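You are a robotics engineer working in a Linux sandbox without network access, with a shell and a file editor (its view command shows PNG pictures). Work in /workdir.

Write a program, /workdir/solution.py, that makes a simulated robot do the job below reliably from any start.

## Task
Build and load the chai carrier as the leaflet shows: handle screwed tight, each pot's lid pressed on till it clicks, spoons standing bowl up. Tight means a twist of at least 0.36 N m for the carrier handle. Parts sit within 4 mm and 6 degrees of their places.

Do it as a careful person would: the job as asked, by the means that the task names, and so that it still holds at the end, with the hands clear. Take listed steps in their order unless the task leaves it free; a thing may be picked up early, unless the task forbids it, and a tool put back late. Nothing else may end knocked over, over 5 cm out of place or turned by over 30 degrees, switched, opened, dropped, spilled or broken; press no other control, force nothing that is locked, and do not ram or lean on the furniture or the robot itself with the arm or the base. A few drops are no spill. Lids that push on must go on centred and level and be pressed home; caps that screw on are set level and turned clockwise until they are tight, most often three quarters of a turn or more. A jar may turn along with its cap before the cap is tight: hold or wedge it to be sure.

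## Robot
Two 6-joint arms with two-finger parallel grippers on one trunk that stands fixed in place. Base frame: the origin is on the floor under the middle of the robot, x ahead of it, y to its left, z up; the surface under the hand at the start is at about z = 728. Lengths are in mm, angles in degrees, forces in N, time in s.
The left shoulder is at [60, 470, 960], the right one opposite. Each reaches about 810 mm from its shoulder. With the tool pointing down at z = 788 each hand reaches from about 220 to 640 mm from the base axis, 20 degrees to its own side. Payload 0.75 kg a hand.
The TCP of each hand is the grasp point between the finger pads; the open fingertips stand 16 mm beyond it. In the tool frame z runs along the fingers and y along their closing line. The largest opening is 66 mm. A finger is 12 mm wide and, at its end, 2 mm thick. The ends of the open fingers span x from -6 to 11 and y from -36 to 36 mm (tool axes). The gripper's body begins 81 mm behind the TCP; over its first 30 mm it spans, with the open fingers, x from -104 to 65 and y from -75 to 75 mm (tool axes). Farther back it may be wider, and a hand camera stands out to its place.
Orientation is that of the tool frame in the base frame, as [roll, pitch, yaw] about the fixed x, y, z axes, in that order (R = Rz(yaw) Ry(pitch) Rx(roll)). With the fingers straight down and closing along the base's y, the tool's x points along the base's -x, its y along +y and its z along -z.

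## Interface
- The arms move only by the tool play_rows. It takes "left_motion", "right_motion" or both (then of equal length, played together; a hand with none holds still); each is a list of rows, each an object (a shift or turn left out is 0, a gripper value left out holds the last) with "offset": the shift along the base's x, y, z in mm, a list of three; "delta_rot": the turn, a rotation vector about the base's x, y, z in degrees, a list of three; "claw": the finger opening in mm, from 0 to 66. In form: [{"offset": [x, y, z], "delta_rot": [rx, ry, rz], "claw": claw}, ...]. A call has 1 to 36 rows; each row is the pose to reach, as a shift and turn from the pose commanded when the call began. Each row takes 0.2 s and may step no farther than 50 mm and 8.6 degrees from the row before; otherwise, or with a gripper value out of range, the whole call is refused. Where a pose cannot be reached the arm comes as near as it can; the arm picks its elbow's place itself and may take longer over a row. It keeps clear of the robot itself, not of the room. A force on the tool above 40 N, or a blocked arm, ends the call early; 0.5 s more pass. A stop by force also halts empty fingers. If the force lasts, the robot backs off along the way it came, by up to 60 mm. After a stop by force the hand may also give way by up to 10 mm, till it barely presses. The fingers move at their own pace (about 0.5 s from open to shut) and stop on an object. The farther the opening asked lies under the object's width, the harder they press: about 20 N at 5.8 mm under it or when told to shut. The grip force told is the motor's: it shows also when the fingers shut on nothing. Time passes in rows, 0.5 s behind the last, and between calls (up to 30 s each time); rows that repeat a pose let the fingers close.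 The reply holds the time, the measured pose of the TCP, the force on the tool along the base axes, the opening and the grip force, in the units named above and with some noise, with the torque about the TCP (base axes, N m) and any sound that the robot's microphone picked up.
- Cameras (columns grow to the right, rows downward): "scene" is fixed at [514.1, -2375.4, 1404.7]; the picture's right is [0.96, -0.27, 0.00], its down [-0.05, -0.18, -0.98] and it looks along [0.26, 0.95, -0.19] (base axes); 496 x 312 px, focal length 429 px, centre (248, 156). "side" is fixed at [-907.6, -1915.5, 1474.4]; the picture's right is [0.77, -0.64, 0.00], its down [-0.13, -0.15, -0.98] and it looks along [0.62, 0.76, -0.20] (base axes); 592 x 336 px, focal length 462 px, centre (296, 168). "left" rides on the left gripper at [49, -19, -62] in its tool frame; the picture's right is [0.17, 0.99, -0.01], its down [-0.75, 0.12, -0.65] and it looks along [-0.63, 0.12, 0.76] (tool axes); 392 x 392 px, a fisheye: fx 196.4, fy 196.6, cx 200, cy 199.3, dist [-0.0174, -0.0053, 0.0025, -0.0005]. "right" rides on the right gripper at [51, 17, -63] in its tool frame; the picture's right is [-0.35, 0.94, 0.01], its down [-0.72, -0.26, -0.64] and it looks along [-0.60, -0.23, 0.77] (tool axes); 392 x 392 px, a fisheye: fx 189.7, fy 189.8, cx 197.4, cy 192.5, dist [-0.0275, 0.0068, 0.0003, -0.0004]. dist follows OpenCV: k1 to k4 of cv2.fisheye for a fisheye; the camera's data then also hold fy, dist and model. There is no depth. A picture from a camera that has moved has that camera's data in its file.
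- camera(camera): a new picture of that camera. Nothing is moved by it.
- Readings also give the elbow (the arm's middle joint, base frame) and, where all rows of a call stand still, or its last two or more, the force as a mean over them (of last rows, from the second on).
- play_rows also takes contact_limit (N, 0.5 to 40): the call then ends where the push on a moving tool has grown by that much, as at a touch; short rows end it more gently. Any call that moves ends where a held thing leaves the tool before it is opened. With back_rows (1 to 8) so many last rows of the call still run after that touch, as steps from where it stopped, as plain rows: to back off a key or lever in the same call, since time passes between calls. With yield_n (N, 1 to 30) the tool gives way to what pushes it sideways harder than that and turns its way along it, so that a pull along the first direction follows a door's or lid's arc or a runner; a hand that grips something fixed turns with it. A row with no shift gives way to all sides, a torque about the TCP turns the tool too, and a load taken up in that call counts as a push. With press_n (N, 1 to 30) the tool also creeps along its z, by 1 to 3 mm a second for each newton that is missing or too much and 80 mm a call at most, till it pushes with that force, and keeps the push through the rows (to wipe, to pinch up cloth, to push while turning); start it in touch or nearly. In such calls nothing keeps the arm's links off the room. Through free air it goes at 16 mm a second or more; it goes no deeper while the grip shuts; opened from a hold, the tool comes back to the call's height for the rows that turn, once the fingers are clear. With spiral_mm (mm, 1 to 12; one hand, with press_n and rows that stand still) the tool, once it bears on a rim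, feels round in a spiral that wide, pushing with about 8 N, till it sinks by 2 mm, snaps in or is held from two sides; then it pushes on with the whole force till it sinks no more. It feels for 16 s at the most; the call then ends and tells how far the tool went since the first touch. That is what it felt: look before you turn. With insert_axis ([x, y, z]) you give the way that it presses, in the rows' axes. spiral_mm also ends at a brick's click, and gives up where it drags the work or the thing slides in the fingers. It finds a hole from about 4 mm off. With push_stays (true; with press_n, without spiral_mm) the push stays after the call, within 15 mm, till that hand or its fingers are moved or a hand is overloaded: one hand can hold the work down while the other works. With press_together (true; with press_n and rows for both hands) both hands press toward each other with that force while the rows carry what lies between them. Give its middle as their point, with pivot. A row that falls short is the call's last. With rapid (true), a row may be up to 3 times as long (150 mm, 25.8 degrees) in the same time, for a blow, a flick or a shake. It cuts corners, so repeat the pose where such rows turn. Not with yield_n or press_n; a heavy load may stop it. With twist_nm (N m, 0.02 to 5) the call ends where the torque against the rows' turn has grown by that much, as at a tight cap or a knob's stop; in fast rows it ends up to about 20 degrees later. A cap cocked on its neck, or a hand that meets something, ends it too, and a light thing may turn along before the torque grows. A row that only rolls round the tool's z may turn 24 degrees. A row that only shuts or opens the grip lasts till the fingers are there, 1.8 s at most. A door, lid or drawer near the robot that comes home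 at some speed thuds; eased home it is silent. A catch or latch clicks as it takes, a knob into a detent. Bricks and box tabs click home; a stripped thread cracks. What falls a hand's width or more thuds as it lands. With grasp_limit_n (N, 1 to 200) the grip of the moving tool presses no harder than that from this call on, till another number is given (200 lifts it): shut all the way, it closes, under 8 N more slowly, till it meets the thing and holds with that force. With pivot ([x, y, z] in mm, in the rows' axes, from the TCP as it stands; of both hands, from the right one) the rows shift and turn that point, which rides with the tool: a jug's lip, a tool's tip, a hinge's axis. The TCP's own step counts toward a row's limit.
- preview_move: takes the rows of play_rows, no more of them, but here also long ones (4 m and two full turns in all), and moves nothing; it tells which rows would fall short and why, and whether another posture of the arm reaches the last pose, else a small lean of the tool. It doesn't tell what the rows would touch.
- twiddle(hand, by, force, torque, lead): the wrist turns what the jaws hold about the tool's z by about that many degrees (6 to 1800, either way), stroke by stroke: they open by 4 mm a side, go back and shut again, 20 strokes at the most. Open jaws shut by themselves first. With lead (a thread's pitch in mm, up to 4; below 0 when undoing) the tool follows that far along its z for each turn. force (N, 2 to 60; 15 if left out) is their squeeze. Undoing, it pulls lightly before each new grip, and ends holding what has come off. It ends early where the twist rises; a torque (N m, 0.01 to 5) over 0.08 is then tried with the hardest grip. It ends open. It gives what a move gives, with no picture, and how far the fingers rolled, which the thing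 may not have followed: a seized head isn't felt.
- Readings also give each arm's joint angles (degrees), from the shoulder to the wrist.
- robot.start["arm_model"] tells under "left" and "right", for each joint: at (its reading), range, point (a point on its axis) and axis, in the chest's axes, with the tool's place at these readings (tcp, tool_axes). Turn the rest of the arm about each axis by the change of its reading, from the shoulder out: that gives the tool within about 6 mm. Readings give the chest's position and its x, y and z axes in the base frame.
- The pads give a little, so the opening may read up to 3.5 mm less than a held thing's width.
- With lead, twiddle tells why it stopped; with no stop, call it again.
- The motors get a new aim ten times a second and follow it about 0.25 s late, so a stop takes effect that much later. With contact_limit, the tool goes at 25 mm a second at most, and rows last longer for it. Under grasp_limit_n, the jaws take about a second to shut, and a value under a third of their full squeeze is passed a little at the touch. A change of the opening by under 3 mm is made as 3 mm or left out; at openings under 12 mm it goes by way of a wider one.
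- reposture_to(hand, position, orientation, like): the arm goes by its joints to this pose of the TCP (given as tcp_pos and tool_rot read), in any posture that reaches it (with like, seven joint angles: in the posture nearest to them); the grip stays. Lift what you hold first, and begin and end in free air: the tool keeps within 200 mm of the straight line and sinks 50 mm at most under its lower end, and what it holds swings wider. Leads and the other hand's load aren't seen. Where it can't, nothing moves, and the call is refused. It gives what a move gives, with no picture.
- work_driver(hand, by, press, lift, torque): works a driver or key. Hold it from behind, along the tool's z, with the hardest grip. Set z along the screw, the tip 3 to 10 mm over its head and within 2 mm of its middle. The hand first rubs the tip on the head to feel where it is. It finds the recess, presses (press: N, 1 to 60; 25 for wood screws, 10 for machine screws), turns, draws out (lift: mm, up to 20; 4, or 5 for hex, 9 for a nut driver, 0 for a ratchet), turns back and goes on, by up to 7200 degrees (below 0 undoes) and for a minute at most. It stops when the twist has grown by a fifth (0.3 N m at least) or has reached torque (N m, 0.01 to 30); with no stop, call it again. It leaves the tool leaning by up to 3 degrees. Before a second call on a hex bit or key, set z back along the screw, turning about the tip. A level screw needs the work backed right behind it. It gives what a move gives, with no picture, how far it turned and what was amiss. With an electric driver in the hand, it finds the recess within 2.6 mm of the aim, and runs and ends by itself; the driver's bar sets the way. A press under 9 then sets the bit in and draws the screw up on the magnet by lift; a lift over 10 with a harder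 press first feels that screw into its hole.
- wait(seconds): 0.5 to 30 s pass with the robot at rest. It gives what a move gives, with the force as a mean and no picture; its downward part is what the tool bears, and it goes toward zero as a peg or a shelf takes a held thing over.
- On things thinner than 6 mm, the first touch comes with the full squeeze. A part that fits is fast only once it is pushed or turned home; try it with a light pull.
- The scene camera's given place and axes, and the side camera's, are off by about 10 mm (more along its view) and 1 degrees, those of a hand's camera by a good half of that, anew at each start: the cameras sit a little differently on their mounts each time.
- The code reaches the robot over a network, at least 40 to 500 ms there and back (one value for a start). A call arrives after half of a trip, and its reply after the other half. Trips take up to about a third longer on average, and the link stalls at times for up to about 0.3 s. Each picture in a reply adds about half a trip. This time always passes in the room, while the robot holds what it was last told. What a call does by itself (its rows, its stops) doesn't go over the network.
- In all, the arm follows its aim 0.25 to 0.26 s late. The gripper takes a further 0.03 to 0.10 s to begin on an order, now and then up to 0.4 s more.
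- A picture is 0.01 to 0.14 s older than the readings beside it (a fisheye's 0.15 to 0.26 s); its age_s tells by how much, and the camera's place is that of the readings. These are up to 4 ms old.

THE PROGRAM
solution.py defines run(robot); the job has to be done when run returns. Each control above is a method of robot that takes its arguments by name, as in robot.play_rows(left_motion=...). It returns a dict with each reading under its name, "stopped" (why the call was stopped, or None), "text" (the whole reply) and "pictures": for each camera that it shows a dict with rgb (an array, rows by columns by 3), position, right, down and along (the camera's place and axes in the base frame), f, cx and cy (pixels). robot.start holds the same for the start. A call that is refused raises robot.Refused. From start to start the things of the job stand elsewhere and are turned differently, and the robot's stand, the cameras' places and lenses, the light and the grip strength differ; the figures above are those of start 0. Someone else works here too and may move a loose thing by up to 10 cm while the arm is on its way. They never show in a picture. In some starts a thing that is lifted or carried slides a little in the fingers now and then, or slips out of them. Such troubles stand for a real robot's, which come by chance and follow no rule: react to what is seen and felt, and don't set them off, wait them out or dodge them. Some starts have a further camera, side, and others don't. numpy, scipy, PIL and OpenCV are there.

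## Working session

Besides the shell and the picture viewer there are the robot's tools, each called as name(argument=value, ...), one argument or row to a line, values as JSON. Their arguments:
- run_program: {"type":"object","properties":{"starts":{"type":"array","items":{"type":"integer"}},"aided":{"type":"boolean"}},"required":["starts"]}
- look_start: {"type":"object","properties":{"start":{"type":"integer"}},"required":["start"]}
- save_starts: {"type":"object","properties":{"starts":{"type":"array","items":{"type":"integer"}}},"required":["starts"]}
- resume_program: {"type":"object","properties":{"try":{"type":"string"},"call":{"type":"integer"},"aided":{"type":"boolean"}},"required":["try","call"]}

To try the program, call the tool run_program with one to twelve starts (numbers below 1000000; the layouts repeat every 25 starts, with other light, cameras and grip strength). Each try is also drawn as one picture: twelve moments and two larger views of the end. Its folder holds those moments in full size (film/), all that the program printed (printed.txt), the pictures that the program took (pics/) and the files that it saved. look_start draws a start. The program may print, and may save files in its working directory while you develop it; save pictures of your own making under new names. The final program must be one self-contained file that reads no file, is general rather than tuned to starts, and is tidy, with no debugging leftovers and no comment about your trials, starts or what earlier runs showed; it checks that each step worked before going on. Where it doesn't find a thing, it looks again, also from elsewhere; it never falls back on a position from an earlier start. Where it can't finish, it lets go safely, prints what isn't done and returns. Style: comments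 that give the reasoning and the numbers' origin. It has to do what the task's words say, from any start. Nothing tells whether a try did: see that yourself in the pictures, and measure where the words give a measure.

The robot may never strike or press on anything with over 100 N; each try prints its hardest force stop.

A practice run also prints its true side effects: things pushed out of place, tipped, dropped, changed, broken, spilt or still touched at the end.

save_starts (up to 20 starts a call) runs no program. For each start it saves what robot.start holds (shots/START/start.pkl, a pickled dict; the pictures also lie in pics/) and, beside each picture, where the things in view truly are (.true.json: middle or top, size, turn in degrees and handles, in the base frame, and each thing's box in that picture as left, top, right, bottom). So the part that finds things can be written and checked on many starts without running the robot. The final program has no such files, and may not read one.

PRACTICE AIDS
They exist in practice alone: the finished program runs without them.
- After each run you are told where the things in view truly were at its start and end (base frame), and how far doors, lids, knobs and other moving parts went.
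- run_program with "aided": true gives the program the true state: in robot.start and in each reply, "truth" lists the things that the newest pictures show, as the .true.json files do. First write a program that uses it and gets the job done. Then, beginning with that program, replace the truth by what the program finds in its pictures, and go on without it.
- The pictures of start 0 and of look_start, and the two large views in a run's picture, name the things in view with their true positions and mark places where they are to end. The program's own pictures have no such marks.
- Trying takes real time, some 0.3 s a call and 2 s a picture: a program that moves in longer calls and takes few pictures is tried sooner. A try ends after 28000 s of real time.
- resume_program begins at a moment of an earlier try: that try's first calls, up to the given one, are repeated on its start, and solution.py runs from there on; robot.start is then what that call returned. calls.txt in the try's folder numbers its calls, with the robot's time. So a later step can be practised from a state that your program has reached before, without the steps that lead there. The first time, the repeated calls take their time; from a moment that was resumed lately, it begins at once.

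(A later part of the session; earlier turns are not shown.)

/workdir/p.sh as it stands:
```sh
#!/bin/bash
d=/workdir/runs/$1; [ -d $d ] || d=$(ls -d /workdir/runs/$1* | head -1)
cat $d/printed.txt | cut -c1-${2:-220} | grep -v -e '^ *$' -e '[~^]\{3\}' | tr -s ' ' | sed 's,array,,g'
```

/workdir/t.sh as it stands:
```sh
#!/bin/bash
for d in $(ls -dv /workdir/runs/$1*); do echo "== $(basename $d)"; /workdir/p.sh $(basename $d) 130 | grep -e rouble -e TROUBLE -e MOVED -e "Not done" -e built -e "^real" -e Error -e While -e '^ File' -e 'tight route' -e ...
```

run_program(
  starts=[250009,310166,340244,370022,380034,390048,400063,410077,420091,430105,440119,450146],
  aided=true,
)

```text
start 250009: the program ran to its end; ended at 1700 s after 966 calls; force stops 0; side effects: none; picture: runs/092_start250009/film.png
truly, at the start (base frame, mm): carrier base middle [601.0, -79.0, 763.0], turned -94.0 degrees; spacer sleeve middle [457.0, -454.0, 752.0], turned -26.0 degrees; ring plate middle [411.0, -46.0, 752.0], turned 98.0 degrees; cutting glass middle [740.0, -329.0, 777.0], turned -16.0 degrees; cutting glass middle [392.0, 264.0, 777.0], turned 90.0 degrees; cutting glass middle [472.0, 202.0, 777.0], turned -4.0 degrees; cutting glass middle [486.0, 276.0, 777.0], turned 7.0 degrees; cutting glass middle [586.0, -325.0, 777.0], turned -39.0 degrees; cutting glass middle [569.0, 240.0, 777.0], turned 143.0 degrees; white sugar pot middle [373.0, 180.0, 770.0], turned -159.0 degrees; green fennel pot middle [601.0, 170.0, 770.0], turned -176.0 degrees; stirring spoon middle [350.0, -336.0, 801.0], turned -179.0 degrees; stirring spoon middle [375.0, -368.0, 801.0], turned 131.0 degrees; carrier handle middle [366.0, -489.0, 747.0], turned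 -116.0 degrees; white pot lid middle [496.0, -408.0, 748.0], turned 38.0 degrees; green pot lid middle [457.0, -264.0, 748.0], turned 100.0 degrees
truly, at the end (base frame, mm): carrier base middle [589.0, -77.0, 763.0], turned -95.0 degrees; spacer sleeve middle [590.0, -78.0, 757.0], turned 70.0 degrees; ring plate middle [590.0, -78.0, 775.0], turned 86.0 degrees; cutting glass middle [547.0, -125.0, 782.0], turned -21.0 degrees; cutting glass middle [554.0, -26.0, 782.0], turned -143.0 degrees; cutting glass middle [633.0, -31.0, 782.0], turned -169.0 degrees; cutting glass middle [559.0, 53.0, 782.0], turned -106.0 degrees; cutting glass middle [625.0, -130.0, 782.0], turned -23.0 degrees; cutting glass middle [638.0, 45.0, 782.0], turned 120.0 degrees; white sugar pot middle [618.0, -209.0, 775.0], turned -44.0 degrees; green fennel pot middle [538.0, -203.0, 775.0], turned -140.0 degrees; stirring spoon middle [530.0, -76.0, 800.0], turned -156.0 degrees; stirring spoon middle [648.0, -80.0, 800.0], turned 64.0 degrees; carrier handle middle [589.0, -77.0, 847.0], turned 2.0 degrees; white pot lid middle [618.0, -209.0, 814.0], turned 63.0 degrees; green pot lid middle [538.0, -203.0, 814.0], turned 96.0 degrees

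start 310166: the program ran to its end; ended at 1629 s after 933 calls; force stops 0; side effects: none; picture: runs/092_start310166/film.png
truly, at the start (base frame, mm): carrier base middle [544.0, 133.0, 748.0], turned -86.0 degrees; spacer sleeve middle [568.0, -253.0, 737.0], turned 34.0 degrees; ring plate middle [330.0, 95.0, 737.0], turned 94.0 degrees; cutting glass middle [504.0, -177.0, 763.0], turned -75.0 degrees; cutting glass middle [388.0, 333.0, 763.0], turned 11.0 degrees; cutting glass middle [383.0, 441.0, 763.0], turned 88.0 degrees; cutting glass middle [274.0, 360.0, 763.0], turned -62.0 degrees; cutting glass middle [624.0, 402.0, 763.0], turned -37.0 degrees; cutting glass middle [589.0, -105.0, 763.0], turned 14.0 degrees; white sugar pot middle [505.0, 340.0, 755.0], turned -94.0 degrees; green fennel pot middle [494.0, 448.0, 755.0], turned 167.0 degrees; stirring spoon middle [354.0, -178.0, 786.0], turned -77.0 degrees; stirring spoon middle [367.0, -220.0, 786.0], turned -14.0 degrees; carrier handle middle [386.0, -283.0, 732.0], turned -67.0 degrees; white pot lid middle [429.0, -152.0, 733.0], turned -137.0 degrees; green pot lid middle [674.0, -218.0, 733.0], turned 66.0 degrees
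truly, at the end (base frame, mm): carrier base middle [541.0, 134.0, 748.0], turned -79.0 degrees; spacer sleeve middle [542.0, 134.0, 742.0], turned 131.0 degrees; ring plate middle [541.0, 135.0, 760.0], turned -79.0 degrees; cutting glass middle [590.0, 94.0, 768.0], turned -43.0 degrees; cutting glass middle [571.0, 191.0, 768.0], turned 113.0 degrees; cutting glass middle [476.0, 252.0, 768.0], turned 140.0 degrees; cutting glass middle [491.0, 176.0, 768.0], turned 159.0 degrees; cutting glass middle [554.0, 268.0, 768.0], turned -85.0 degrees; cutting glass middle [512.0, 81.0, 768.0], turned 9.0 degrees; white sugar pot middle [604.0, 16.0, 760.0], turned -73.0 degrees; green fennel pot middle [526.0, 1.0, 760.0], turned 106.0 degrees; stirring spoon middle [601.0, 145.0, 785.0], turned -92.0 degrees; stirring spoon middle [482.0, 123.0, 785.0], turned -15.0 degrees; carrier handle middle [541.0, 134.0, 833.0], turned 92.0 degrees; white pot lid middle [604.0, 16.0, 800.0], turned -64.0 degrees; green pot lid middle [526.0, 1.0, 800.0], turned -174.0 degrees

start 340244: the program ran to its end; ended at 1963 s after 1076 calls; force stops 0; side effects: none; picture: runs/092_start340244/film.png
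truly, at the start (base frame, mm): carrier base middle [569.0, 105.0, 747.0], turned -95.0 degrees; spacer sleeve middle [420.0, -238.0, 736.0], turned 127.0 degrees; ring plate middle [369.0, 122.0, 736.0], turned -93.0 degrees; cutting glass middle [731.0, 309.0, 762.0], turned -52.0 degrees; cutting glass middle [434.0, 418.0, 762.0], turned -110.0 degrees; cutting glass middle [537.0, 321.0, 762.0], turned -83.0 degrees; cutting glass middle [516.0, 399.0, 762.0], turned -165.0 degrees; cutting glass middle [362.0, 349.0, 762.0], turned -117.0 degrees; cutting glass middle [358.0, -162.0, 762.0], turned -16.0 degrees; white sugar pot middle [612.0, -135.0, 754.0], turned -22.0 degrees; green fennel pot middle [642.0, 363.0, 754.0], turned 102.0 degrees; stirring spoon middle [276.0, -191.0, 785.0], turned 179.0 degrees; stirring spoon middle [270.0, -232.0, 785.0], turned -61.0 degrees; carrier handle middle [542.0, -268.0, 733.0], turned 152.0 degrees; white pot lid middle [609.0, -257.0, 732.0], turned -19.0 degrees; green pot lid middle [433.0, -119.0, 732.0], turned 8.0 degrees
truly, at the end (base frame, mm): carrier base middle [368.0, 120.0, 747.0], turned -100.0 degrees; spacer sleeve middle [368.0, 121.0, 741.0], turned -100.0 degrees; ring plate middle [367.0, 120.0, 759.0], turned 80.0 degrees; cutting glass middle [350.0, 254.0, 767.0], turned 127.0 degrees; cutting glass middle [428.0, 240.0, 767.0], turned -170.0 degrees; cutting glass middle [338.0, 176.0, 767.0], turned -15.0 degrees; cutting glass middle [415.0, 164.0, 767.0], turned -18.0 degrees; cutting glass middle [398.0, 64.0, 767.0], turned -56.0 degrees; white sugar pot middle [594.0, 29.0, 744.0], turned -43.0 degrees; green fennel pot middle [642.0, 363.0, 754.0], turned 102.0 degrees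; stirring spoon middle [276.0, -191.0, 785.0], turned 179.0 degrees; stirring spoon middle [270.0, -232.0, 785.0], turned -61.0 degrees; carrier handle middle [368.0, 120.0, 832.0], turned -177.0 degrees; white pot lid middle [609.0, -257.0, 732.0], turned -19.0 degrees; green pot lid middle [433.0, -119.0, 732.0], turned 8.0 degrees; blue tiffin tin middle [358.0, -387.0, 743.0], turned 0.0 degrees

start 370022: the program ran to its end; ended at 1526 s after 883 calls; force stops 0; side effects: none; picture: runs/092_start370022/film.png
truly, at the start (base frame, mm): carrier base middle [602.0, -69.0, 754.0], turned -89.0 degrees; spacer sleeve middle [490.0, -466.0, 742.0], turned -130.0 degrees; ring plate middle [424.0, -87.0, 743.0], turned 94.0 degrees; cutting glass middle [325.0, 151.0, 768.0], turned -71.0 degrees; cutting glass middle [341.0, 234.0, 768.0], turned -171.0 degrees; cutting glass middle [444.0, 156.0, 768.0], turned -25.0 degrees; cutting glass middle [565.0, 202.0, 768.0], turned -177.0 degrees; cutting glass middle [660.0, 198.0, 768.0], turned 29.0 degrees; cutting glass middle [557.0, -308.0, 768.0], turned -107.0 degrees; white sugar pot middle [454.0, 247.0, 760.0], turned -79.0 degrees; green fennel pot middle [400.0, -501.0, 760.0], turned 117.0 degrees; stirring spoon middle [312.0, -398.0, 792.0], turned -27.0 degrees; stirring spoon middle [309.0, -444.0, 792.0], turned -139.0 degrees; carrier handle middle [429.0, -382.0, 737.0], turned -25.0 degrees; white pot lid middle [708.0, -402.0, 739.0], turned 7.0 degrees; green pot lid middle [604.0, -436.0, 739.0], turned -89.0 degrees
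truly, at the end (base frame, mm): carrier base middle [592.0, -80.0, 754.0], turned -96.0 degrees; ring plate middle [592.0, -80.0, 766.0], turned 84.0 degrees; cutting glass middle [547.0, -125.0, 773.0], turned -68.0 degrees; cutting glass middle [556.0, -25.0, 773.0], turned 12.0 degrees; cutting glass middle [637.0, -35.0, 773.0], turned -170.0 degrees; cutting glass middle [646.0, 44.0, 773.0], turned 148.0 degrees; cutting glass middle [567.0, 53.0, 773.0], turned 2.0 degrees; cutting glass middle [625.0, -133.0, 773.0], turned 176.0 degrees; white sugar pot middle [616.0, -211.0, 765.0], turned -101.0 degrees; green fennel pot middle [538.0, -203.0, 765.0], turned 110.0 degrees; stirring spoon middle [650.0, -88.0, 791.0], turned 118.0 degrees; stirring spoon middle [535.0, -76.0, 791.0], turned -174.0 degrees; carrier handle middle [592.0, -80.0, 838.0], turned 173.0 degrees; white pot lid middle [616.0, -211.0, 805.0], turned 77.0 degrees; green pot lid middle [538.0, -203.0, 805.0], turned -75.0 degrees; spoon block middle [315.0, -391.0, 743.0], turned -96.0 degrees

start 380034: the program ran to its end; ended at 1928 s after 1079 calls; force stops 0; side effects: none; picture: runs/092_start380034/film.png
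truly, at the start (base frame, mm): carrier base middle [550.0, -30.0, 745.0], turned -94.0 degrees; spacer sleeve middle [406.0, -405.0, 734.0], turned -26.0 degrees; ring plate middle [360.0, 3.0, 734.0], turned 98.0 degrees; cutting glass middle [688.0, -280.0, 760.0], turned -16.0 degrees; cutting glass middle [341.0, 313.0, 760.0], turned 90.0 degrees; cutting glass middle [420.0, 250.0, 760.0], turned -4.0 degrees; cutting glass middle [435.0, 325.0, 760.0], turned 7.0 degrees; cutting glass middle [535.0, -276.0, 760.0], turned -39.0 degrees; cutting glass middle [518.0, 289.0, 760.0], turned 143.0 degrees; white sugar pot middle [322.0, 228.0, 752.0], turned -159.0 degrees; green fennel pot middle [550.0, 219.0, 752.0], turned -176.0 degrees; stirring spoon middle [299.0, -287.0, 783.0], turned -179.0 degrees; stirring spoon middle [324.0, -320.0, 783.0], turned 131.0 degrees; carrier handle middle [315.0, -440.0, 729.0], turned -116.0 degrees; white pot lid middle [444.0, -359.0, 730.0], turned 38.0 degrees; green pot lid middle [406.0, -216.0, 730.0], turned 100.0 degrees
truly, at the end (base frame, mm): carrier base middle [530.0, -21.0, 745.0], turned -100.0 degrees; ring plate middle [530.0, -22.0, 757.0], turned 80.0 degrees; cutting glass middle [559.0, -79.0, 765.0], turned 74.0 degrees; cutting glass middle [512.0, 111.0, 765.0], turned 11.0 degrees; cutting glass middle [578.0, 21.0, 765.0], turned -174.0 degrees; cutting glass middle [590.0, 97.0, 765.0], turned -41.0 degrees; cutting glass middle [482.0, -65.0, 765.0], turned -138.0 degrees; cutting glass middle [497.0, 36.0, 765.0], turned 5.0 degrees; white sugar pot middle [548.0, -155.0, 757.0], turned -37.0 degrees; green fennel pot middle [470.0, -143.0, 757.0], turned -169.0 degrees; stirring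 spoon middle [585.0, -30.0, 782.0], turned 80.0 degrees; stirring spoon middle [471.0, -12.0, 782.0], turned 122.0 degrees; carrier handle middle [530.0, -21.0, 829.0], turned -169.0 degrees; white pot lid middle [548.0, -155.0, 796.0], turned 57.0 degrees; green pot lid middle [470.0, -143.0, 796.0], turned 40.0 degrees; spoon block middle [302.0, -276.0, 735.0], turned -93.0 degrees

start 390048: the program ran to its end; ended at 1841 s after 896 calls; force stops 0; side effects: none; picture: runs/092_start390048/film.png
truly, at the start (base frame, mm): carrier base middle [564.0, -111.0, 750.0], turned -87.0 degrees; spacer sleeve middle [448.0, -389.0, 739.0], turned -103.0 degrees; ring plate middle [383.0, -107.0, 740.0], turned 89.0 degrees; cutting glass middle [377.0, 104.0, 765.0], turned 78.0 degrees; cutting glass middle [321.0, 161.0, 765.0], turned -96.0 degrees; cutting glass middle [590.0, 107.0, 765.0], turned -9.0 degrees; cutting glass middle [461.0, 231.0, 765.0], turned 89.0 degrees; cutting glass middle [612.0, -325.0, 765.0], turned 0.0 degrees; cutting glass middle [428.0, -514.0, 765.0], turned -65.0 degrees; white sugar pot middle [606.0, 183.0, 757.0], turned 63.0 degrees; green fennel pot middle [473.0, 92.0, 757.0], turned 87.0 degrees; stirring spoon middle [354.0, -387.0, 788.0], turned -7.0 degrees; stirring spoon middle [357.0, -433.0, 788.0], turned 166.0 degrees; carrier handle middle [288.0, -349.0, 729.0], turned 144.0 degrees; white pot lid middle [715.0, -415.0, 736.0], turned 117.0 degrees; green pot lid middle [530.0, -448.0, 736.0], turned -40.0 degrees
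truly, at the end (base frame, mm): carrier base middle [555.0, -121.0, 750.0], turned -94.0 degrees; spacer sleeve middle [555.0, -122.0, 744.0], turned 173.0 degrees; ring plate middle [555.0, -121.0, 762.0], turned -94.0 degrees; cutting glass middle [518.0, -69.0, 770.0], turned -135.0 degrees; cutting glass middle [604.0, 3.0, 770.0], turned -30.0 degrees; cutting glass middle [597.0, -72.0, 770.0], turned -13.0 degrees; cutting glass middle [524.0, 11.0, 770.0], turned 65.0 degrees; cutting glass middle [512.0, -167.0, 770.0], turned -54.0 degrees; cutting glass middle [591.0, -174.0, 770.0], turned -109.0 degrees; white sugar pot middle [585.0, -251.0, 762.0], turned -1.0 degrees; green fennel pot middle [506.0, -246.0, 762.0], turned 152.0 degrees; stirring spoon middle [614.0, -127.0, 787.0], turned 89.0 degrees; stirring spoon middle [495.0, -119.0, 787.0], turned 161.0 degrees; carrier handle middle [555.0, -121.0, 835.0], turned -174.0 degrees; white pot lid middle [585.0, -251.0, 802.0], turned -129.0 degrees; green pot lid middle [506.0, -246.0, 802.0], turned -5.0 degrees

start 400063: the program ran to its end; ended at 1514 s after 918 calls; force stops 0; side effects: none; picture: runs/092_start400063/film.png
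truly, at the start (base frame, mm): carrier base middle [613.0, -72.0, 758.0], turned -88.0 degrees; spacer sleeve middle [532.0, -438.0, 747.0], turned -170.0 degrees; ring plate middle [414.0, -65.0, 748.0], turned 93.0 degrees; cutting glass middle [464.0, -344.0, 773.0], turned -84.0 degrees; cutting glass middle [379.0, 260.0, 773.0], turned -111.0 degrees; cutting glass middle [587.0, 151.0, 773.0], turned -74.0 degrees; cutting glass middle [483.0, 257.0, 773.0], turned -91.0 degrees; cutting glass middle [758.0, 284.0, 773.0], turned 18.0 degrees; cutting glass middle [389.0, 162.0, 773.0], turned -13.0 degrees; white sugar pot middle [537.0, -308.0, 765.0], turned -169.0 degrees; green fennel pot middle [493.0, 167.0, 765.0], turned 142.0 degrees; stirring spoon middle [390.0, -358.0, 796.0], turned -109.0 degrees; stirring spoon middle [388.0, -400.0, 796.0], turned 18.0 degrees; carrier handle middle [328.0, -359.0, 744.0], turned 159.0 degrees; white pot lid middle [613.0, -431.0, 744.0], turned -111.0 degrees; green pot lid middle [698.0, -289.0, 744.0], turned -38.0 degrees
truly, at the end (base frame, mm): carrier base middle [614.0, -73.0, 758.0], turned -91.0 degrees; spacer sleeve middle [614.0, -73.0, 752.0], turned -178.0 degrees; ring plate middle [614.0, -74.0, 770.0], turned 90.0 degrees; cutting glass middle [652.0, -124.0, 778.0], turned 116.0 degrees; cutting glass middle [572.0, -24.0, 778.0], turned 80.0 degrees; cutting glass middle [655.0, -25.0, 778.0], turned -102.0 degrees; cutting glass middle [654.0, 54.0, 778.0], turned -101.0 degrees; cutting glass middle [573.0, 54.0, 778.0], turned 9.0 degrees; cutting glass middle [574.0, -122.0, 778.0], turned -63.0 degrees; white sugar pot middle [654.0, -201.0, 770.0], turned -140.0 degrees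; green fennel pot middle [572.0, -203.0, 770.0], turned -161.0 degrees; stirring spoon middle [674.0, -77.0, 795.0], turned 124.0 degrees; stirring spoon middle [559.0, -72.0, 795.0], turned -22.0 degrees; carrier handle middle [614.0, -73.0, 843.0], turned -153.0 degrees; white pot lid middle [654.0, -201.0, 810.0], turned -79.0 degrees; green pot lid middle [572.0, -203.0, 810.0], turned 72.0 degrees

start 410077: the program ran to its end; ended at 1821 s after 967 calls; force stops 0; side effects: none; picture: runs/092_start410077/film.png
truly, at the start (base frame, mm): carrier base middle [569.0, 39.0, 751.0], turned -90.0 degrees; spacer sleeve middle [633.0, -212.0, 740.0], turned -115.0 degrees; ring plate middle [369.0, 45.0, 741.0], turned -78.0 degrees; cutting glass middle [329.0, 278.0, 766.0], turned 20.0 degrees; cutting glass middle [368.0, 395.0, 766.0], turned -142.0 degrees; cutting glass middle [696.0, -193.0, 766.0], turned -90.0 degrees; cutting glass middle [249.0, 251.0, 766.0], turned -158.0 degrees; cutting glass middle [535.0, 325.0, 766.0], turned 129.0 degrees; cutting glass middle [261.0, 330.0, 766.0], turned 36.0 degrees; white sugar pot middle [431.0, 255.0, 758.0], turned 117.0 degrees; green fennel pot middle [530.0, -240.0, 758.0], turned 114.0 degrees; stirring spoon middle [413.0, -234.0, 789.0], turned -83.0 degrees; stirring spoon middle [418.0, -278.0, 789.0], turned -92.0 degrees; carrier handle middle [373.0, -218.0, 738.0], turned -57.0 degrees; white pot lid middle [545.0, -325.0, 737.0], turned 162.0 degrees; green pot lid middle [681.0, -278.0, 737.0], turned -169.0 degrees
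truly, at the end (base frame, mm): carrier base middle [555.0, 40.0, 751.0], turned -86.0 degrees; spacer sleeve middle [556.0, 41.0, 745.0], turned 53.0 degrees; ring plate middle [555.0, 41.0, 763.0], turned 94.0 degrees; cutting glass middle [518.0, -11.0, 771.0], turned -126.0 degrees; cutting glass middle [505.0, 164.0, 771.0], turned 99.0 degrees; cutting glass middle [599.0, -7.0, 771.0], turned 3.0 degrees; cutting glass middle [593.0, 94.0, 771.0], turned -65.0 degrees; cutting glass middle [586.0, 173.0, 771.0], turned 93.0 degrees; cutting glass middle [512.0, 88.0, 771.0], turned -74.0 degrees; white sugar pot middle [606.0, -82.0, 763.0], turned 169.0 degrees; green fennel pot middle [524.0, -90.0, 763.0], turned -163.0 degrees; stirring spoon middle [612.0, 44.0, 788.0], turned 107.0 degrees; stirring spoon middle [497.0, 35.0, 788.0], turned 160.0 degrees; carrier handle middle [555.0, 40.0, 836.0], turned 162.0 degrees; white pot lid middle [606.0, -82.0, 803.0], turned -180.0 degrees; green pot lid middle [524.0, -90.0, 803.0], turned 145.0 degrees

start 420091: the program ran to its end; ended at 1774 s after 1038 calls; force stops 0; side effects: none; picture: runs/092_start420091/film.png
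truly, at the start (base frame, mm): carrier base middle [544.0, 133.0, 755.0], turned -86.0 degrees; spacer sleeve middle [568.0, -253.0, 744.0], turned 34.0 degrees; ring plate middle [330.0, 95.0, 745.0], turned 94.0 degrees; cutting glass middle [504.0, -177.0, 770.0], turned -75.0 degrees; cutting glass middle [388.0, 333.0, 770.0], turned 11.0 degrees; cutting glass middle [383.0, 441.0, 770.0], turned 88.0 degrees; cutting glass middle [274.0, 360.0, 770.0], turned -62.0 degrees; cutting glass middle [624.0, 402.0, 770.0], turned -37.0 degrees; cutting glass middle [589.0, -105.0, 770.0], turned 14.0 degrees; white sugar pot middle [505.0, 340.0, 762.0], turned -94.0 degrees; green fennel pot middle [494.0, 448.0, 762.0], turned 167.0 degrees; stirring spoon middle [354.0, -178.0, 793.0], turned -77.0 degrees; stirring spoon middle [367.0, -220.0, 793.0], turned -14.0 degrees; carrier handle middle [386.0, -283.0, 739.0], turned -67.0 degrees; white pot lid middle [429.0, -152.0, 741.0], turned -137.0 degrees; green pot lid middle [674.0, -218.0, 741.0], turned 66.0 degrees
truly, at the end (base frame, mm): carrier base middle [526.0, 124.0, 755.0], turned -86.0 degrees; ring plate middle [526.0, 124.0, 768.0], turned -85.0 degrees; cutting glass middle [488.0, 71.0, 775.0], turned -120.0 degrees; cutting glass middle [560.0, 177.0, 775.0], turned 137.0 degrees; cutting glass middle [553.0, 256.0, 775.0], turned 44.0 degrees; cutting glass middle [480.0, 170.0, 775.0], turned 123.0 degrees; cutting glass middle [474.0, 250.0, 775.0], turned -82.0 degrees; cutting glass middle [568.0, 78.0, 775.0], turned 98.0 degrees; white sugar pot middle [577.0, 2.0, 767.0], turned -100.0 degrees; green fennel pot middle [495.0, -5.0, 767.0], turned 81.0 degrees; stirring spoon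 middle [585.0, 128.0, 792.0], turned -86.0 degrees; stirring spoon middle [465.0, 120.0, 792.0], turned 8.0 degrees; carrier handle middle [526.0, 124.0, 840.0], turned -177.0 degrees; white pot lid middle [577.0, 2.0, 807.0], turned -81.0 degrees; green pot lid middle [495.0, -5.0, 807.0], turned 40.0 degrees; blue tiffin tin middle [471.0, -370.0, 751.0], turned 3.0 degrees

start 430105: the program ran to its end; ended at 1704 s after 860 calls; force stops 0; side effects: none; picture: runs/092_start430105/film.png
truly, at the start (base frame, mm): carrier base middle [562.0, -30.0, 748.0], turned -91.0 degrees; spacer sleeve middle [351.0, -373.0, 737.0], turned -162.0 degrees; ring plate middle [388.0, 1.0, 737.0], turned 87.0 degrees; cutting glass middle [364.0, 251.0, 762.0], turned 30.0 degrees; cutting glass middle [347.0, 321.0, 762.0], turned 129.0 degrees; cutting glass middle [514.0, 223.0, 762.0], turned 77.0 degrees; cutting glass middle [590.0, 327.0, 762.0], turned 93.0 degrees; cutting glass middle [663.0, 202.0, 762.0], turned 100.0 degrees; cutting glass middle [692.0, 293.0, 762.0], turned 152.0 degrees; white sugar pot middle [597.0, -357.0, 755.0], turned -89.0 degrees; green fennel pot middle [563.0, -275.0, 755.0], turned 31.0 degrees; stirring spoon middle [354.0, -277.0, 786.0], turned -79.0 degrees; stirring spoon middle [363.0, -320.0, 786.0], turned -158.0 degrees; carrier handle middle [296.0, -219.0, 732.0], turned -56.0 degrees; white pot lid middle [437.0, -236.0, 733.0], turned 85.0 degrees; green pot lid middle [464.0, -390.0, 733.0], turned 142.0 degrees
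truly, at the end (base frame, mm): carrier base middle [542.0, -12.0, 748.0], turned -89.0 degrees; spacer sleeve middle [541.0, -12.0, 742.0], turned 134.0 degrees; ring plate middle [542.0, -11.0, 760.0], turned 91.0 degrees; cutting glass middle [582.0, 40.0, 767.0], turned 171.0 degrees; cutting glass middle [500.0, 38.0, 767.0], turned -20.0 degrees; cutting glass middle [503.0, -63.0, 767.0], turned 52.0 degrees; cutting glass middle [579.0, 119.0, 767.0], turned 54.0 degrees; cutting glass middle [581.0, -60.0, 767.0], turned -98.0 degrees; cutting glass middle [500.0, 118.0, 767.0], turned 25.0 degrees; white sugar pot middle [585.0, -138.0, 760.0], turned -8.0 degrees; green fennel pot middle [504.0, -140.0, 760.0], turned 145.0 degrees; stirring spoon middle [602.0, -6.0, 785.0], turned 76.0 degrees; stirring spoon middle [486.0, -14.0, 785.0], turned -168.0 degrees; carrier handle middle [542.0, -12.0, 832.0], turned 73.0 degrees; white pot lid middle [585.0, -138.0, 799.0], turned 127.0 degrees; green pot lid middle [504.0, -140.0, 799.0], turned -177.0 degrees

start 440119: the program ran to its end; ended at 1745 s after 944 calls; force stops 0; side effects: none; picture: runs/092_start440119/film.png
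truly, at the start (base frame, mm): carrier base middle [569.0, 105.0, 757.0], turned -95.0 degrees; spacer sleeve middle [420.0, -238.0, 746.0], turned 127.0 degrees; ring plate middle [369.0, 122.0, 747.0], turned -93.0 degrees; cutting glass middle [731.0, 310.0, 772.0], turned -52.0 degrees; cutting glass middle [434.0, 418.0, 772.0], turned -110.0 degrees; cutting glass middle [537.0, 321.0, 772.0], turned -83.0 degrees; cutting glass middle [516.0, 400.0, 772.0], turned -165.0 degrees; cutting glass middle [362.0, 349.0, 772.0], turned -117.0 degrees; cutting glass middle [358.0, -162.0, 772.0], turned -16.0 degrees; white sugar pot middle [612.0, -135.0, 764.0], turned -22.0 degrees; green fennel pot middle [642.0, 364.0, 764.0], turned 102.0 degrees; stirring spoon middle [276.0, -191.0, 795.0], turned 179.0 degrees; stirring spoon middle [270.0, -232.0, 795.0], turned -61.0 degrees; carrier handle middle [542.0, -268.0, 743.0], turned 152.0 degrees; white pot lid middle [609.0, -257.0, 743.0], turned -19.0 degrees; green pot lid middle [433.0, -118.0, 743.0], turned 8.0 degrees
truly, at the end (base frame, mm): carrier base middle [564.0, 107.0, 757.0], turned -97.0 degrees; ring plate middle [564.0, 107.0, 770.0], turned 82.0 degrees; cutting glass middle [540.0, 241.0, 777.0], turned 137.0 degrees; cutting glass middle [620.0, 230.0, 777.0], turned -167.0 degrees; cutting glass middle [518.0, 65.0, 777.0], turned -101.0 degrees; cutting glass middle [529.0, 162.0, 777.0], turned -23.0 degrees; cutting glass middle [609.0, 152.0, 777.0], turned 35.0 degrees; cutting glass middle [595.0, 51.0, 777.0], turned -54.0 degrees; white sugar pot middle [585.0, -25.0, 769.0], turned 41.0 degrees; green fennel pot middle [506.0, -15.0, 769.0], turned -6.0 degrees; stirring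 spoon middle [504.0, 115.0, 794.0], turned -1.0 degrees; stirring spoon middle [620.0, 101.0, 794.0], turned -74.0 degrees; carrier handle middle [564.0, 107.0, 842.0], turned 179.0 degrees; white pot lid middle [585.0, -25.0, 809.0], turned 1.0 degrees; green pot lid middle [506.0, -15.0, 809.0], turned 0.0 degrees; blue tiffin tin middle [358.0, -387.0, 753.0], turned 0.0 degrees

start 450146: the program ran to its end; ended at 1912 s after 1021 calls; force stops 0; side effects: none; picture: runs/092_start450146/film.png
truly, at the start (base frame, mm): carrier base middle [588.0, -49.0, 750.0], turned -100.0 degrees; spacer sleeve middle [285.0, -442.0, 738.0], turned 95.0 degrees; ring plate middle [395.0, -22.0, 739.0], turned 64.0 degrees; cutting glass middle [421.0, 232.0, 764.0], turned 120.0 degrees; cutting glass middle [348.0, 328.0, 764.0], turned -55.0 degrees; cutting glass middle [615.0, 165.0, 764.0], turned 84.0 degrees; cutting glass middle [490.0, 312.0, 764.0], turned -165.0 degrees; cutting glass middle [773.0, 147.0, 764.0], turned -82.0 degrees; cutting glass middle [723.0, 265.0, 764.0], turned -8.0 degrees; white sugar pot middle [509.0, -276.0, 756.0], turned -17.0 degrees; green fennel pot middle [432.0, -308.0, 756.0], turned 58.0 degrees; stirring spoon middle [308.0, -285.0, 788.0], turned -97.0 degrees; stirring spoon middle [301.0, -327.0, 788.0], turned 22.0 degrees; carrier handle middle [431.0, -380.0, 733.0], turned 87.0 degrees; white pot lid middle [608.0, -308.0, 735.0], turned -35.0 degrees; green pot lid middle [647.0, -422.0, 735.0], turned 5.0 degrees
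truly, at the end (base frame, mm): carrier base middle [584.0, -55.0, 750.0], turned -99.0 degrees; ring plate middle [584.0, -56.0, 762.0], turned 81.0 degrees; cutting glass middle [536.0, -100.0, 769.0], turned 61.0 degrees; cutting glass middle [551.0, -2.0, 769.0], turned 115.0 degrees; cutting glass middle [616.0, -111.0, 769.0], turned 90.0 degrees; cutting glass middle [631.0, -12.0, 769.0], turned -154.0 degrees; cutting glass middle [564.0, 78.0, 769.0], turned -123.0 degrees; cutting glass middle [643.0, 65.0, 769.0], turned -107.0 degrees; white sugar pot middle [603.0, -189.0, 761.0], turned 2.0 degrees; green fennel pot middle [523.0, -176.0, 761.0], turned 137.0 degrees; stirring spoon middle [641.0, -64.0, 787.0], turned 70.0 degrees; stirring spoon middle [527.0, -45.0, 787.0], turned 15.0 degrees; carrier handle middle [584.0, -55.0, 834.0], turned 7.0 degrees; white pot lid middle [603.0, -189.0, 801.0], turned -36.0 degrees; green pot lid middle [523.0, -176.0, 801.0], turned 86.0 degrees; blue tiffin tin middle [430.0, -486.0, 745.0], turned 21.0 degrees
```

```bash
cd /workdir && ./t.sh 092 34
```

```text
== 092_start250009
Trouble with the green pot in its hole: the carrier is not where it was.
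[685/113] TROUBLE Trouble at insert>hover
The carrier is built and loaded.
real 2495 MB 697 cpu 213
== 092_start310166
[226/69] !!MOVED cutting glass [504.0, -177.0, 763.0] [590.0, -218.0, 763.0] 0 hands [714, 174]
Trouble with glass 1 in its hole: the glass is not where it should be.
[437/77] TROUBLE Trouble at insert>fetch>pick>grasp>look_closely
The carrier is built and loaded.
real 2628 MB 681 cpu 210
== 092_start340244
[104/42] !!MOVED spacer sleeve [320.0, -81.0, 736.0] [262.0, -84.0, 736.0] 0 hands [76, 434]
Trouble with the sleeve on the stud: the sleeve is not where it should be.
[106/43] TROUBLE Trouble at insert>fetch>pick>grasp>look_closely
[661/110] !!MOVED white sugar pot [613.0, -137.0, 806.0] [594.0, 29.0, 744.0] 90 hands [522, 221]
[661/110] robot says {'stopped': 'stopped in row 11 (right hand): the held thing left the tool; the commanded pose is now the m
Trouble with the white pot in its hole: the white pot has slipped out of the fingers.
[661/110] TROUBLE Trouble at insert>hover>travel>_devfollow>follow>play
Trouble with the white pot in its hole: no hand can get at the white pot.
[687/117] TROUBLE Trouble at insert>fetch>pick>grasp>get_ready
Trouble with the white pot in its hole: no hand can get at the white pot.
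[747/141] TROUBLE Trouble at insert>fetch>pick>grasp>get_ready
Trouble with the white pot in its hole: no hand can get at the white pot.
[809/166] TROUBLE Trouble at insert>fetch>pick>grasp>get_ready
Trouble with the white pot in its hole: no hand can get at the white pot.
[869/190] TROUBLE Trouble at insert>fetch>pick>grasp>get_ready
Trouble with the carrier and the plate's rest back in their places: no hand can get at the white pot.
[872/190] TROUBLE Trouble at put_back>pick>grasp>get_ready
Trouble with the carrier and the plate's rest back in their places: no hand can get at the white pot.
[892/197] TROUBLE Trouble at put_back>pick>grasp>get_ready
Trouble with the carrier and the plate's rest back in their places: no hand can get at the white pot.
[951/221] TROUBLE Trouble at put_back>pick>grasp>get_ready
Trouble with the carrier and the plate's rest back in their places: no hand can get at the white pot.
[1013/246] TROUBLE Trouble at put_back>pick>grasp>get_ready
Trouble with the carrier and the plate's rest back in their places: no hand can get at the white pot.
[1073/270] TROUBLE Trouble at put_back>pick>grasp>get_ready
Not done: the white pot in its hole; the green pot in its hole; the white lid pressed on; the green lid pressed on; the far spoon 
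real 2751 MB 674 cpu 229
== 092_start370022
The carrier is built and loaded.
real 2374 MB 635 cpu 220
== 092_start380034
[88/39] !!MOVED leaflet [764.0, 40.0, 850.0] [760.0, -662.0, 850.0] 0 hands [1154, 345]
Trouble with the handle screwed on tight: the right arm cannot reach [ 307. -395. 733.].
[304/102] TROUBLE Trouble at screw_on_handle>insert>fetch>put_down>lower>move
[305/102] !!MOVED stirring spoon [324.0, -319.0, 783.0] [317.0, -379.0, 721.0] 90 hands [841, 219]
Trouble with the far spoon in its hole: the spoon is not where it should be.
[861/164] TROUBLE Trouble at insert>fetch>pick>grasp>look_closely
[901/172] !!MOVED stirring spoon [424.0, 1.0, 782.0] [317.0, -379.0, 721.0] 90 hands [841, 61]
Trouble with the near spoon in its hole: no hand can get at the spoon.
[916/176] TROUBLE Trouble at insert>fetch>pick>grasp>get_ready
The carrier is built and loaded.
real 2688 MB 778 cpu 229
== 092_start390048
The carrier is built and loaded.
real 2642 MB 629 cpu 215
== 092_start400063
The carrier is built and loaded.
real 2401 MB 396 cpu 163
== 092_start410077
Trouble with glass 4 in its hole: the glass cannot be placed as it is held.
[536/90] TROUBLE Trouble at insert>hover>best_place
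The carrier is built and loaded.
real 2875 MB 695 cpu 260
== 092_start420091
[217/65] tight route 0.24
[594/98] !!MOVED cutting glass [624.0, 402.0, 770.0] [582.0, 431.0, 770.0] 0 hands [90, 909]
Trouble with glass 5 in its hole: the glass is not where it should be.
[595/99] TROUBLE Trouble at insert>fetch>pick>grasp>look_closely
The carrier is built and loaded.
real 2740 MB 643 cpu 243
== 092_start430105
[833/137] !!MOVED stirring spoon [598.0, -7.0, 785.0] [602.0, -4.0, 794.0] 8 hands [527, 69]
[835/137] !!MOVED stirring spoon [602.0, -4.0, 794.0] [602.0, -6.0, 785.0] 5 hands [533, 61]
The carrier is built and loaded.
real 2565 MB 688 cpu 179
== 092_start440119
[668/108] !!MOVED green fennel pot [642.0, 364.0, 764.0] [587.0, 389.0, 764.0] 0 hands [94, 859]
[669/108] !!MOVED green fennel pot [587.0, 389.0, 764.0] [555.0, 404.0, 764.0] 0 hands [118, 866]
Trouble with the green pot in its hole: the green pot is not where it should be.
[670/109] TROUBLE Trouble at insert>fetch>pick>grasp>look_closely
The carrier is built and loaded.
real 2692 MB 396 cpu 221
== 092_start450146
[445/72] !!MOVED cutting glass [615.0, 165.0, 764.0] [679.0, 127.0, 764.0] 0 hands [126, 673]
Trouble with glass 1 in its hole: the glass is not where it should be.
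[447/73] TROUBLE Trouble at insert>fetch>pick>grasp>look_closely
Trouble with glass 6 in its hole: the glass is not where it should be.
[651/108] TROUBLE Trouble at insert>fetch>rake_in>look_closely
[698/117] !!MOVED cutting glass [773.0, 147.0, 764.0] [726.0, 127.0, 764.0] 0 hands [177, 698]
The carrier is built and loaded.
real 2868 MB 675 cpu 301
```

```bash
cd /workdir && ./p.sh 092_start340244 190 | sed -n '/CHECKPOINT 9/,$p' | grep -v '] carrier' | head -60; sed -n '175,218p' src/80_job.py
```

```text
[605/100] CHECKPOINT 9 clock 1040.6 MB 674
[606/100] PLAN glass left True 1.72 34.99 35.0 [-2. -0.4 70.6] [345.9 252. 722.4]
[609/101] seen glass 2.37 [ 1. 0. -0.1 -0. 0. -0. ]
[612/101] at [-0.6 -0.1 -1.1 -0. -0.1 -0.2]
[613/101] width 52.5 [-0.3 -0. -1.1 0.2 -0.1 -0.2]
[615/102] hold glass 0.84 68 [ 0.6 0.1 -0. 0. 0. 0. ] 52.5
[618/103] hold glass 0.74 68 [-0.2 0. -0. 0. 0. 0. ] 52.5
[622/103] over [ 0.5 -0.1 4.4]
[623/103] enter 1.0 [-0.2 -0.4 -5.8] [0.9 0.7 3.7]
[626/103] down True [0.6 0. 0.8] [(([-127.9, -40.8]), 5.0, 0)]
[629/104] INSPECT glass 2.0 1.79 0.75 [0.2 0.1 0.1] 0.63 [(([-128.8, -41. ]), 5.0, 0)]
[629/104] CHECKPOINT 10 clock 1079.4 MB 674
[631/104] PLAN rest right True 1.29 19.99 20.0 [ 89. -24.7 19.3] [ 436.6 -201.2 717.9]
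[634/105] seen rest 1.99 [ 0. 0.4 -0. 0. -0. -0.1]
[636/105] at [ 0.2 0.6 0.6 -0.2 0.2 0.2]
[637/105] width 10.8 [-0.2 0.8 0.7 -0.3 0.1 0.2]
[639/106] hold rest 0.89 91 [-0.3 -0.4 1. -0.6 -2.2 -0.2] 10.8
[642/107] hold rest 0.78 94 [ 0.3 -1. 2.8 -0.6 -4.8 -0.2] 10.8
[644/107] put [ 0.4 -1. -1.6]
[647/108] seen rest 1.97 [ 0.1 -0.9 -0.4 0. -0. -0.3]
[647/108] CHECKPOINT 11 clock 1140.7 MB 674
[648/108] PLAN white pot right True 0.92 21.03 21.0 [ 1.4 0.8 62.8] [378.7 -14.1 722.4]
[650/109] seen white pot 2.23 [-0.3 -0.1 -0.3 0. 0. 0.1]
[657/109] at [-2.8 -1.4 -2.3 0.1 -0.3 0. ]
[658/109] width 48.3 [-2.6 -1.8 -2.4 0.2 -0.4 -0.1]
[660/110] hold white pot 0.83 93 [ 0.3 0.2 0.7 -1. 0.1 0.3] 48.3
[661/110] !!MOVED white sugar pot [613.0, -137.0, 806.0] [594.0, 29.0, 744.0] 90 hands [522, 221]
[661/110] robot says {'stopped': 'stopped in row 11 (right hand): the held thing left the tool; the commanded pose is now the measured one', 'heard': 'thud', 'stopped in row 11 (right han
Trouble with the white pot in its hole: the white pot has slipped out of the fingers.
[661/110] TROUBLE Trouble at insert>hover>travel>_devfollow>follow>play
[687/117] hollow 0.77 0.07
[687/117] hollow 0.61 -0.06
[687/117] hollow 0.69 0.47
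[687/117] MOUTH 3 2.03 -0.35 0.04 [-0.7 -0.7 -0. ]
[687/117] looked again [('spoon', ([ 264.6, -234.7, 784.3]), 45)]
Trouble with the white pot in its hole: no hand can get at the white pot.
[687/117] TROUBLE Trouble at insert>fetch>pick>grasp>get_ready
[747/141] hollow 0.64 0.56
[747/141] hollow 0.79 0.13
[747/141] hollow 0.65 0.07
[747/141] MOUTH 3 2.11 0.1 -0.36 [ 0.7 0.7 -0. ]
[747/141] looked again [('leaflet', ([777.1, 71.2, 858.4]), 59), ('leaflet', ([ 646.2, -578.8, 858.4]), 625)]
Trouble with the white pot in its hole: no hand can get at the white pot.
[747/141] TROUBLE Trouble at insert>fetch>pick>grasp>get_ready
[809/166] hollow 0.64 0.57
[809/166] hollow 0.79 0.14
[809/166] hollow 0.65 0.12
[809/166] MOUTH 3 2.07 0.11 -0.36 [ 0.7 0.7 -0. ]
[809/166] looked again [('leaflet', ([777.1, 71.2, 858.4]), 59), ('leaflet', ([ 646.2, -578.8, 858.4]), 625)]
Trouble with the white pot in its hole: no hand can get at the white pot.
[809/166] TROUBLE Trouble at insert>fetch>pick>grasp>get_ready
[869/190] hollow 0.65 0.49
[869/190] hollow 0.8 0.09
[869/190] hollow 0.64 0.08
[869/190] MOUTH 3 2.11 0.06 -0.36 [ 0.7 0.7 -0. ]
[869/190] looked again [('leaflet', ([777.1, 71.2, 858.4]), 59), ('leaflet', ([ 646.2, -578.8, 858.4]), 625)]
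Trouble with the white pot in its hole: no hand can get at the white pot.
[869/190] TROUBLE Trouble at insert>fetch>pick>grasp>get_ready
Trouble with the carrier and the plate's rest back in their places: no hand can get at the white pot.
[872/190] TROUBLE Trouble at put_back>pick>grasp>get_ready
def rake_plan(room, glass, pull):
    """A plan that sets the rest down round a glass, 12 mm clear of its rim, with room to be pulled."""
    rest, arm = room.one("rest"), room.nearest_arm(glass.middle)
    way, side, end = combos(np.arange(-60, 61, 10), (46, -46), (0, 180))
    axes = shift([*glass.middle[:2], room.table]) @ turn(2, arm.outward(glass.middle) + way)
    stages = [axes @ shift(step - 42 * X - np.outer(side, Y)) @ turn(2, end)
              for step in (0 * Z, 100 * Z, -pull / 2 * X, -pull * X)]
    gaps = np.min([clearance(stage, rest.shape.pieces, room.obstacles([rest, glass])) for stage in stages], 0)
    return Plan(room, rest, stages[0][gaps > 5], relay=True)


def rake_in(room, glass):
    """Draw in a glass that is beyond the fingers' reach, with an end bar of the plate's rest set
    down behind its foot: pulled so low down, it slides and does not tip. Tells whether it could."""
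    if apart(glass.pose, room.nearest_arm(glass.middle).shoulder) < 720:  # then it is hemmed in, not too far
        return False
    for pull in (90, 70, 50):
        plan = rake_plan(room, glass, pull)
        if plan.cost < np.inf:
            break
    else:
        return False
    arm, before = plan.arm, glass.middle
    inward = -np.sign(apply(inv(plan.target), glass.middle)[0]) * axis_of(plan.target, 0)
    pick(room, plan)
    if not plan.final:  # the rest first has to lie otherwise
        put_down(room, arm, plan.target)
        return True
    goal = plan.target @ inv(arm.in_hand)
    room.travel(arm, arm.solve(shift(100 * Z) @ goal)[0])
    room.in_work = glass
    look_closely(room, arm, glass)
    goal = shift((glass.middle - before) * [1, 1, 0]) @ goal
    arm.settle(shift(95 * Z) @ goal, within=1.5)
    if lower(arm, goal, 0) > 10:
        raise Trouble("the rest does not get down behind the glass")
    for step in (pull * inward, (pull - 18) * inward, (pull - 18) * inward + 100 * Z):
        arm.move(shift(step + 2 * Z) @ goal, step=6)
        note('RAKE', origin(arm.pose) - origin(goal) - step, tsay('glass')[-1:], *feel(arm))  #DEV
    glass.pose = shift((pull - 18) * inward) @ glass.pose  # the bar met its foot after 18 mm
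    lay_rest_aside(room, arm, arm.taken_from)
    return True
```

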